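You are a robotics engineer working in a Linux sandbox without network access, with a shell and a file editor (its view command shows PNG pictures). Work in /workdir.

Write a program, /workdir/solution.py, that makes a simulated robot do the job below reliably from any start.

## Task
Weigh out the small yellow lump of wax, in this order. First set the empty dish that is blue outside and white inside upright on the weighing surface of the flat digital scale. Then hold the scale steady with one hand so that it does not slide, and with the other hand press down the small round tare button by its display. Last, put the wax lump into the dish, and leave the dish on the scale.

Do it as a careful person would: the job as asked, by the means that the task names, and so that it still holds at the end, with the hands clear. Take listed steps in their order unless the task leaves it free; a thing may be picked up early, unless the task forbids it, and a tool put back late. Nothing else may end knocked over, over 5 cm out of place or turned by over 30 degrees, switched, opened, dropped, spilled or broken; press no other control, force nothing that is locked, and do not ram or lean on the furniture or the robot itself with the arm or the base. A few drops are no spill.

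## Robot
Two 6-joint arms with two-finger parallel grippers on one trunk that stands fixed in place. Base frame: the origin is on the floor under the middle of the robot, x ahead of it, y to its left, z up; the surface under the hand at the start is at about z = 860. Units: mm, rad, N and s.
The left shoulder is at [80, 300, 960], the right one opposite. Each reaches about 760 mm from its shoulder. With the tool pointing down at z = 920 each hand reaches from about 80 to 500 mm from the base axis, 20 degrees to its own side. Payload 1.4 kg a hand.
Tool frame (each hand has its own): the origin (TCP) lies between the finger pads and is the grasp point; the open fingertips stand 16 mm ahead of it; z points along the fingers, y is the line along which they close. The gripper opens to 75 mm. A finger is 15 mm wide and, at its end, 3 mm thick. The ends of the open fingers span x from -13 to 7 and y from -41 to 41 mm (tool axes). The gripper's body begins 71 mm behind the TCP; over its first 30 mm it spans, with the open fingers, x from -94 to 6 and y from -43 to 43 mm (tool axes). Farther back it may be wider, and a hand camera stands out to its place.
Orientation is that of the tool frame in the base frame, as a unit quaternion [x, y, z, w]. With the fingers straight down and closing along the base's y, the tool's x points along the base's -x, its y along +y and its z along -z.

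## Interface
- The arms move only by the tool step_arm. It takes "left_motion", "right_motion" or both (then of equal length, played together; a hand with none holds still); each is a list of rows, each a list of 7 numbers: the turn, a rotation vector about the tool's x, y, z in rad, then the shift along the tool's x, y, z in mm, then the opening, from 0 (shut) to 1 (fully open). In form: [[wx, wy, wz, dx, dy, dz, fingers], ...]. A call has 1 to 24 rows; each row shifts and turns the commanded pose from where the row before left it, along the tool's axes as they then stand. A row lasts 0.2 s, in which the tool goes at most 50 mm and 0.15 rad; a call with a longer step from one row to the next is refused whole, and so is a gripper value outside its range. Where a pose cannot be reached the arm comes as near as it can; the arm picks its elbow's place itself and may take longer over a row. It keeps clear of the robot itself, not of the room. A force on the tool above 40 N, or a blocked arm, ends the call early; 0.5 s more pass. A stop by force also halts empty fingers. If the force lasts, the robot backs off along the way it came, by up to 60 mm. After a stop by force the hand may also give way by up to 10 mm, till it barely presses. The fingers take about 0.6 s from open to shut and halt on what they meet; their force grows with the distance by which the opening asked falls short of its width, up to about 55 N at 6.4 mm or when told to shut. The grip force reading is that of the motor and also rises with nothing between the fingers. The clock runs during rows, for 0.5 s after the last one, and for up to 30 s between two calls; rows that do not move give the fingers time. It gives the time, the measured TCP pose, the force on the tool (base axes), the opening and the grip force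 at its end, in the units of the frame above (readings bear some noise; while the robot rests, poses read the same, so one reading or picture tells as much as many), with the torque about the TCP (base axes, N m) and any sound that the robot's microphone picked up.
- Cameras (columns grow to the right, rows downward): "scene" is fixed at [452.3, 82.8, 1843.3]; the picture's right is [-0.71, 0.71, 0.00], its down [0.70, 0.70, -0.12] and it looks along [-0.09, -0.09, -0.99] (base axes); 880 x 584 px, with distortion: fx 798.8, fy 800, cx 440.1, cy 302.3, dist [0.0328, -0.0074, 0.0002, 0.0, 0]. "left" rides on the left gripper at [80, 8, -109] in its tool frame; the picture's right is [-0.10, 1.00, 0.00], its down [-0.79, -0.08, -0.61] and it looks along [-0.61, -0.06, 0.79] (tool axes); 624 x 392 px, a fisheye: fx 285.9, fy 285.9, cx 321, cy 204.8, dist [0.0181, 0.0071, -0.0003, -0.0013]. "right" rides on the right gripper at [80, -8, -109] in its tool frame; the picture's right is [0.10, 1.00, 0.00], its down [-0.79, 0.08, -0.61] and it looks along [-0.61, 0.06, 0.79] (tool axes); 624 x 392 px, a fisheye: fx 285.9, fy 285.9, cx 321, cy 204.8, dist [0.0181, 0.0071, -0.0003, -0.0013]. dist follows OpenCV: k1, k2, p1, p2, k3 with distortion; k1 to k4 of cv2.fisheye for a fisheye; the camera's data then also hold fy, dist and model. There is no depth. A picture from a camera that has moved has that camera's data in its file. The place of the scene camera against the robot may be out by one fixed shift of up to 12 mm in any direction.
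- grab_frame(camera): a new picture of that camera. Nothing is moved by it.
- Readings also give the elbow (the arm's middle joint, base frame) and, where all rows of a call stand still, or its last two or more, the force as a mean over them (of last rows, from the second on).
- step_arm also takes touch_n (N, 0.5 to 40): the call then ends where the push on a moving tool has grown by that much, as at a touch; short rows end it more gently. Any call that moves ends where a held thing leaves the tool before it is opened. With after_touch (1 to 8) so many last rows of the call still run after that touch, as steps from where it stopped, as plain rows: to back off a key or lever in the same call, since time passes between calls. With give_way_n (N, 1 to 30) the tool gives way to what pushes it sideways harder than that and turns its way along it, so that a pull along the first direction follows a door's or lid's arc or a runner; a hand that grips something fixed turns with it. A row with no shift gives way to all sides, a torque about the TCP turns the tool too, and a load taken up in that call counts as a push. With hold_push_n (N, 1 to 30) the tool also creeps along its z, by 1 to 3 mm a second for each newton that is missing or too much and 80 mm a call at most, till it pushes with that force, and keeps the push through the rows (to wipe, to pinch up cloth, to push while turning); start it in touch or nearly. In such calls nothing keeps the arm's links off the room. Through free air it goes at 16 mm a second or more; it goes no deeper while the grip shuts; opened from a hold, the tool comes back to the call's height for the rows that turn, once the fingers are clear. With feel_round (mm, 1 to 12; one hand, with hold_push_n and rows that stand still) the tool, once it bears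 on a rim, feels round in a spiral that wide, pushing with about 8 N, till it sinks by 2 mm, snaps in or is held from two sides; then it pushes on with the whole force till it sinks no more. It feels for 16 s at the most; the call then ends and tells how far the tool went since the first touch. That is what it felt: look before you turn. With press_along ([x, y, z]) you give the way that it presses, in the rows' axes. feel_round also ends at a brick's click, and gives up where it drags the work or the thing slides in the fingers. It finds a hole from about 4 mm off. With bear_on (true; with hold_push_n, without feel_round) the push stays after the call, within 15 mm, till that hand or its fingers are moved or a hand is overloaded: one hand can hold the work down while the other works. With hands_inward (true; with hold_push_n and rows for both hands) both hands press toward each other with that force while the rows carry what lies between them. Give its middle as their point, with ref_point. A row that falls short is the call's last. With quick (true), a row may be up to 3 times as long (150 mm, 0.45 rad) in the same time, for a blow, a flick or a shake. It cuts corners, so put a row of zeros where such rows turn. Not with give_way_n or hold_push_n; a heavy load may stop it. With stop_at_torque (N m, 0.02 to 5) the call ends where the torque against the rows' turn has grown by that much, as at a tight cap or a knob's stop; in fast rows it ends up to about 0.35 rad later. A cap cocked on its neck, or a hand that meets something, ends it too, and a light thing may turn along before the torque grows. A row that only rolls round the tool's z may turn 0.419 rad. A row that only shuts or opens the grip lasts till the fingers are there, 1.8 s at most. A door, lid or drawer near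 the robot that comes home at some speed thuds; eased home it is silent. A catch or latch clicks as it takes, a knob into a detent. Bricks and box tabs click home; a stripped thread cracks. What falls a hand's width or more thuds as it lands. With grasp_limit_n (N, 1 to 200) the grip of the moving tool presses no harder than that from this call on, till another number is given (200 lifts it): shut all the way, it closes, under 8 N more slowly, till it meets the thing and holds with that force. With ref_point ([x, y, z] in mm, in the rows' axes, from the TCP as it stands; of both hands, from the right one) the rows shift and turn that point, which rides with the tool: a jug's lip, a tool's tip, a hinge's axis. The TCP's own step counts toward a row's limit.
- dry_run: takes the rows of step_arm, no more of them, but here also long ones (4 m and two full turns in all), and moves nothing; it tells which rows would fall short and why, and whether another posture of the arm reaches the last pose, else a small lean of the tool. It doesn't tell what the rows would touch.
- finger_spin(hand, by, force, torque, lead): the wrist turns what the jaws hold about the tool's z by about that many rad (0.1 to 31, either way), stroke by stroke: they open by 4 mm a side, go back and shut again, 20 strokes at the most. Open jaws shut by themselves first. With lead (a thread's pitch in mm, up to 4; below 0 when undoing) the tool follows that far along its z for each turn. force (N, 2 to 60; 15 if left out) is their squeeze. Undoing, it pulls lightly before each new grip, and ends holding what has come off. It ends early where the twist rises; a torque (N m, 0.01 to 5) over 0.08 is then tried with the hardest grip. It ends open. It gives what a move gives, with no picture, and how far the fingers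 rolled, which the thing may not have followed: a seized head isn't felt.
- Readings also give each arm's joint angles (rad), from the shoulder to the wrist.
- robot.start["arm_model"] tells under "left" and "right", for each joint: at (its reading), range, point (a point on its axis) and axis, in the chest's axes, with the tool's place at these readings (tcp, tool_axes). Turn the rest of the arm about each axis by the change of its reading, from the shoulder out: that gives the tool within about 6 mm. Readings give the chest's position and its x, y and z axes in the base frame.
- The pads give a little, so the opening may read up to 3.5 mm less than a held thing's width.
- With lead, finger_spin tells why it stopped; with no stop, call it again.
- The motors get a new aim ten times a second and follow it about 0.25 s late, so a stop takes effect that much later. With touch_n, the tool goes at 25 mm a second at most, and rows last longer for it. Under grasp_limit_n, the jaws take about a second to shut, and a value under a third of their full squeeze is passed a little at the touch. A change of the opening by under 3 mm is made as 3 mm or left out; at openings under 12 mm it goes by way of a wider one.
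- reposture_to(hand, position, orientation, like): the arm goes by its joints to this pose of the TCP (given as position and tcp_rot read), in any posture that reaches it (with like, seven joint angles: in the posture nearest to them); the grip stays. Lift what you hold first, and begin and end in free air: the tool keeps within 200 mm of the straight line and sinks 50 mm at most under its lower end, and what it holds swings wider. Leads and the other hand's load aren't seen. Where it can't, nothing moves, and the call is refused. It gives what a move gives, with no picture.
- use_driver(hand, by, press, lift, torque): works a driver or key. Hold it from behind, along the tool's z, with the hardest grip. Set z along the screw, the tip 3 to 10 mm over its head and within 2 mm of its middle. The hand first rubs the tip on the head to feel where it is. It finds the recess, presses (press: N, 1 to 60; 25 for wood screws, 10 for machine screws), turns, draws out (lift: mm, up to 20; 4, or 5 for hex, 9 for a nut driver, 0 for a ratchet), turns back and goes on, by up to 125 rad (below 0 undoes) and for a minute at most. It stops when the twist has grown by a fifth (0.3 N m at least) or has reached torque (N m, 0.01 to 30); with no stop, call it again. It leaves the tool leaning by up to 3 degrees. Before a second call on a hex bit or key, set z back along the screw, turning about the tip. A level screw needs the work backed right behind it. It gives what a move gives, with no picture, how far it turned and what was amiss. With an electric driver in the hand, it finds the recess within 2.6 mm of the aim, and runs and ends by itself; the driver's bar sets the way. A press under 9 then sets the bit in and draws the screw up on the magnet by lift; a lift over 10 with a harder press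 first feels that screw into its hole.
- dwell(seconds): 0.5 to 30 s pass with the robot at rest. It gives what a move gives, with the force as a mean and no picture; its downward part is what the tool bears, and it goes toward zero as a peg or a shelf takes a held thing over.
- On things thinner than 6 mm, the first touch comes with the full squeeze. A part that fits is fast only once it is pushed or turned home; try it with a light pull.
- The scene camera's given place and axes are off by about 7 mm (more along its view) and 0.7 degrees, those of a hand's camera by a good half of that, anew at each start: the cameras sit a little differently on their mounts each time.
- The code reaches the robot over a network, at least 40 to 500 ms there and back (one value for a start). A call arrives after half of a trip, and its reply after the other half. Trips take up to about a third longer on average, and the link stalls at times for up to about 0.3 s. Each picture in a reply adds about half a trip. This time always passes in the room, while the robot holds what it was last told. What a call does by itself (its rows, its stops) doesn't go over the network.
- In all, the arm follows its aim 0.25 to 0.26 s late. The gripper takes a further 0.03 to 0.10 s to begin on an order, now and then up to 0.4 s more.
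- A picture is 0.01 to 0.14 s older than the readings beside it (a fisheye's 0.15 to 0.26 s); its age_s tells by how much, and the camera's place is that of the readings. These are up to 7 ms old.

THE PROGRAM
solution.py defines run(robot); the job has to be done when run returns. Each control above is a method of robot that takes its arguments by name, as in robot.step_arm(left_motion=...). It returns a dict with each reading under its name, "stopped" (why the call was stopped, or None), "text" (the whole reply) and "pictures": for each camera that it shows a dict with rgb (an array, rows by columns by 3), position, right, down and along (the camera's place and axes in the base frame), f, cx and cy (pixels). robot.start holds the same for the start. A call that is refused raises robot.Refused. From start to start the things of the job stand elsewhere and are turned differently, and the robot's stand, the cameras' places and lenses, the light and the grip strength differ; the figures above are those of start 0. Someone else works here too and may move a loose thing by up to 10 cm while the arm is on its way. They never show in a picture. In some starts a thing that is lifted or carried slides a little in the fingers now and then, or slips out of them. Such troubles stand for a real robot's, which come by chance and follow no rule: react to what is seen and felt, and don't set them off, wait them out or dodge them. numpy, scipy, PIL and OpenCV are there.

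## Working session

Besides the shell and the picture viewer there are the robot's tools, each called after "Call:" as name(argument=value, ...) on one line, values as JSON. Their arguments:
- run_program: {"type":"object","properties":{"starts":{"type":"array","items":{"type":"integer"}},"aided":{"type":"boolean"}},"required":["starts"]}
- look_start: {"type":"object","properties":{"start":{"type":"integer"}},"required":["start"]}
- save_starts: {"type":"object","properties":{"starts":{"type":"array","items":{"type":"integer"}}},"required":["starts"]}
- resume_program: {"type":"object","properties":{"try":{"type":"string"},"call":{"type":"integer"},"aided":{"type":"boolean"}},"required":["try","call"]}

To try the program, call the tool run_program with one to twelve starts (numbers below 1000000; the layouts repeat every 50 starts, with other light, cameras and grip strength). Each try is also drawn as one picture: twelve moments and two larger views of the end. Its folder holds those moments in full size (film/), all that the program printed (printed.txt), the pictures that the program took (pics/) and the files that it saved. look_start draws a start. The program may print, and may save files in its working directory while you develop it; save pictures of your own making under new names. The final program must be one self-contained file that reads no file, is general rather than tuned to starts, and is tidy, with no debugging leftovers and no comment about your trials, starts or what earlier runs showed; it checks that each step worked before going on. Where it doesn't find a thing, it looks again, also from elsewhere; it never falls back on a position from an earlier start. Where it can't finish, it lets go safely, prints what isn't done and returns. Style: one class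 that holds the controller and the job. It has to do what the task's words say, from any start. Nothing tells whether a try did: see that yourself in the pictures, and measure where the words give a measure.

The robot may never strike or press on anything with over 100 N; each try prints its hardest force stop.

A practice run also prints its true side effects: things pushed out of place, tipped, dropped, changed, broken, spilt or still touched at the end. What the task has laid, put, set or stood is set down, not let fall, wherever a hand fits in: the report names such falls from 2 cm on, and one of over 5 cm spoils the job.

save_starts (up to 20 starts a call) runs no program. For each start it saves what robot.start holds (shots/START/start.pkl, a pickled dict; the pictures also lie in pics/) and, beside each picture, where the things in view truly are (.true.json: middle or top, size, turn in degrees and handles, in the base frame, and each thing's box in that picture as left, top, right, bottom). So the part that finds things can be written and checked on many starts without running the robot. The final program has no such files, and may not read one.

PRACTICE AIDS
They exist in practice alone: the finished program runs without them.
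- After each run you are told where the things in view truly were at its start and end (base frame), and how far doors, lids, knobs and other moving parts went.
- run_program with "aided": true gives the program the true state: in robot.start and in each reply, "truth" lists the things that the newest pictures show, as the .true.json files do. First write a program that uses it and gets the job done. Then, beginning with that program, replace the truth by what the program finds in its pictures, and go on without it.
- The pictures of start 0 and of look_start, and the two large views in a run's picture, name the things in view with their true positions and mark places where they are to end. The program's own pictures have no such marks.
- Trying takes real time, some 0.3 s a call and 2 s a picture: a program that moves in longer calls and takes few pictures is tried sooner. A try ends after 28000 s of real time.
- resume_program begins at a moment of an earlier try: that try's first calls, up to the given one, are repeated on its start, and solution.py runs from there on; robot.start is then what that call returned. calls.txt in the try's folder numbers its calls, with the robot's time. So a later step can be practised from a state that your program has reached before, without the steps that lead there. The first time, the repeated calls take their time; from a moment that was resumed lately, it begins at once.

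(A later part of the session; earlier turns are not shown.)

View /workdir/viz/c1.png

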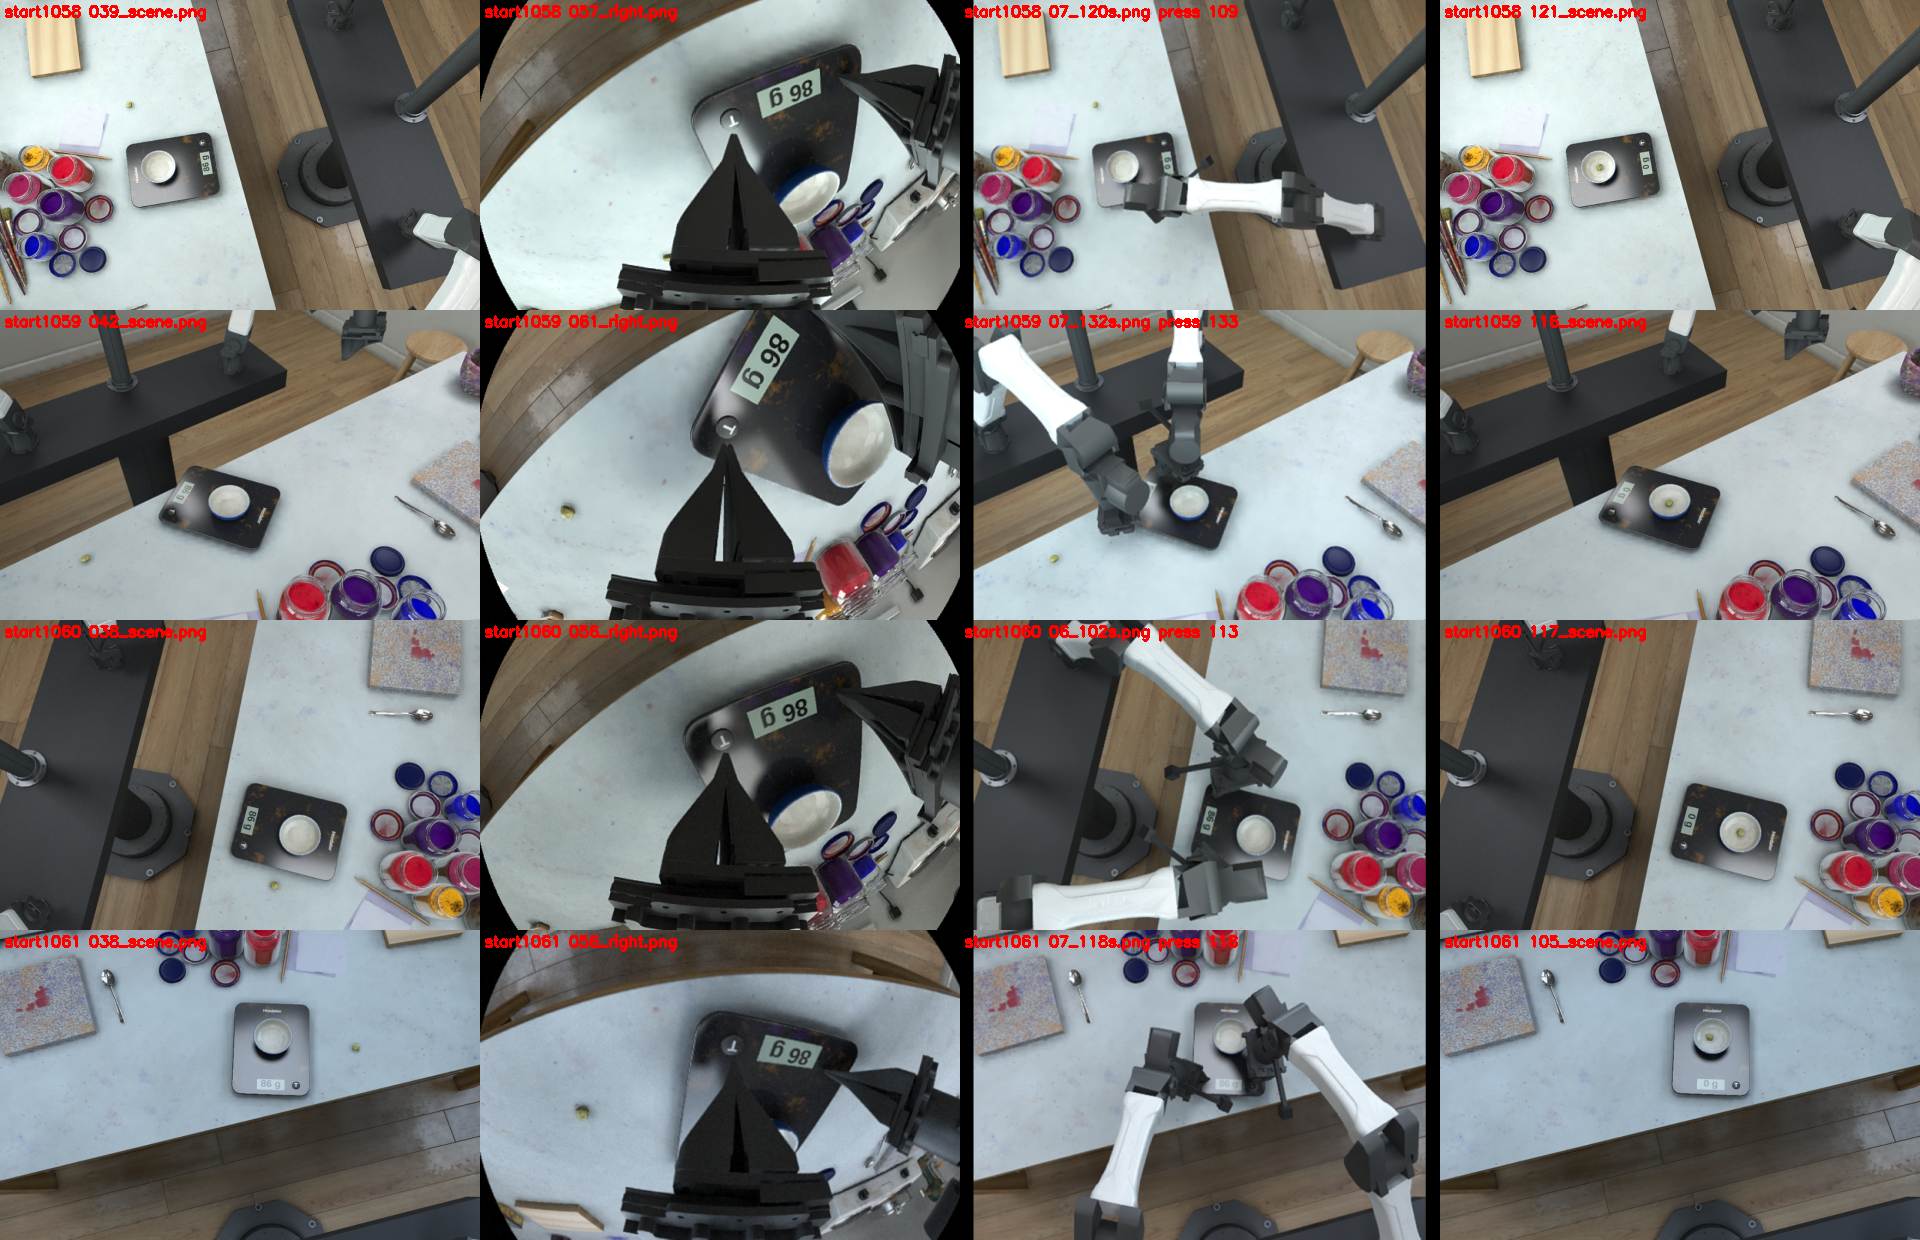

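View /workdir/viz/c2.png

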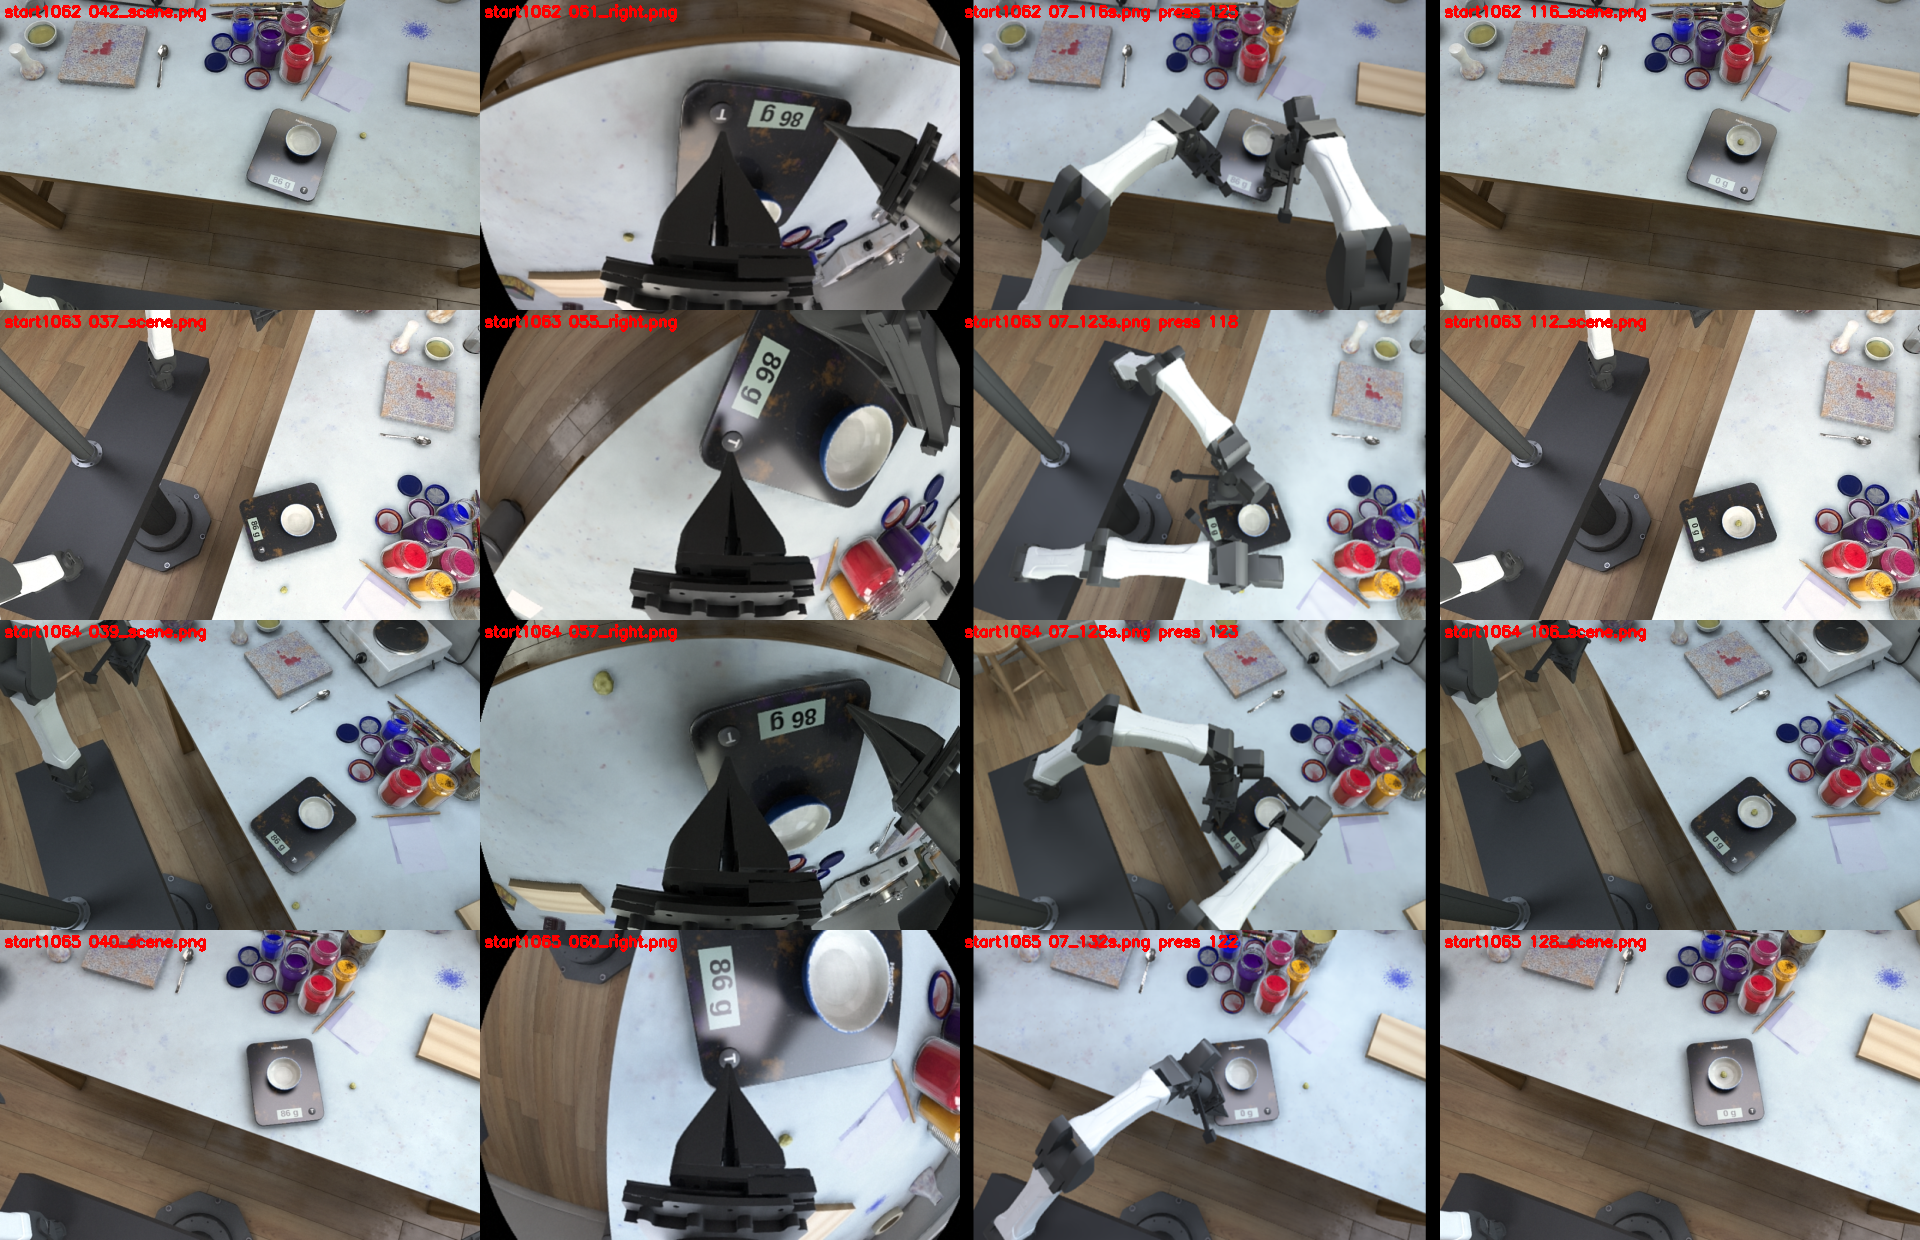

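View /workdir/viz/c3.png

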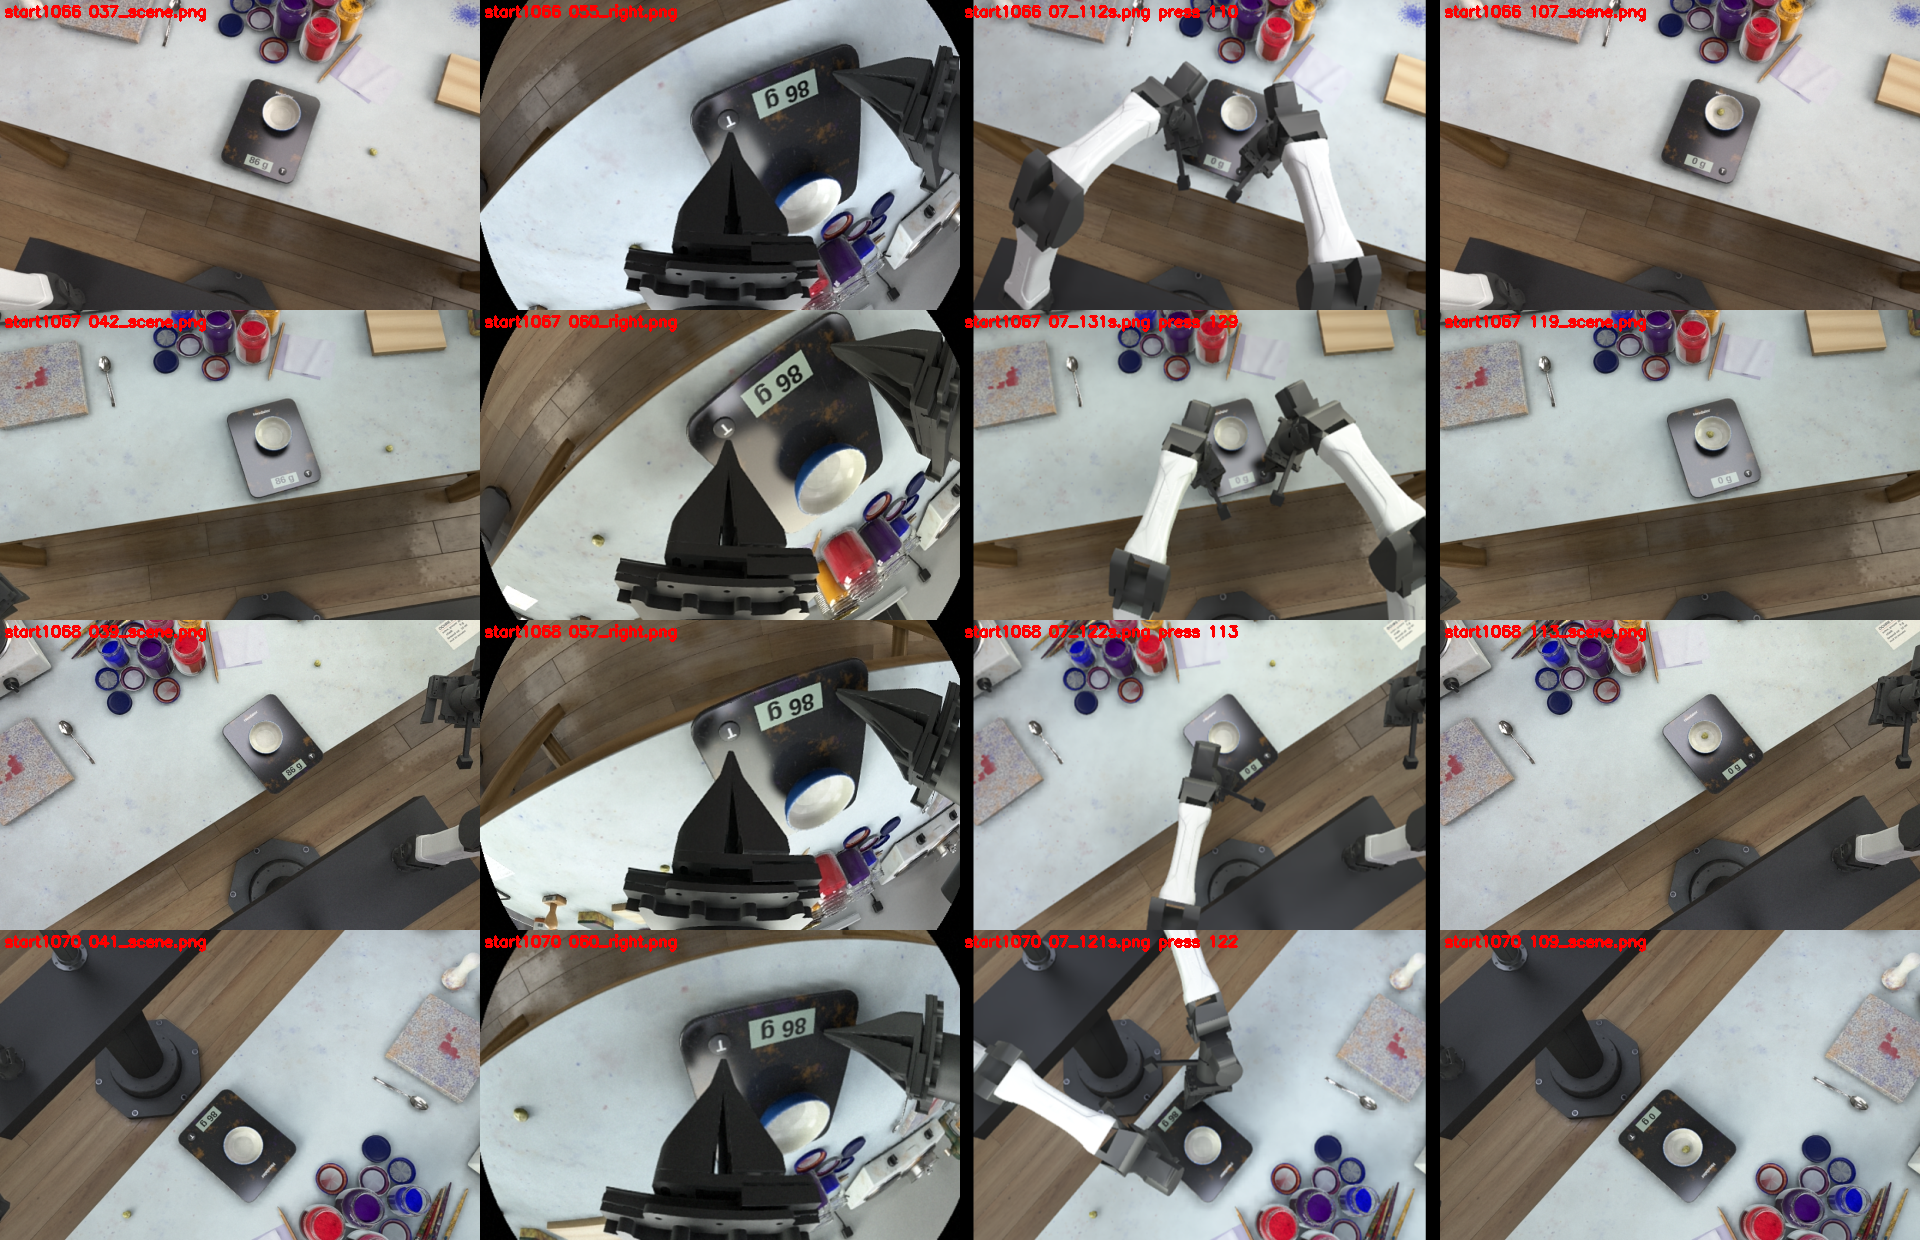

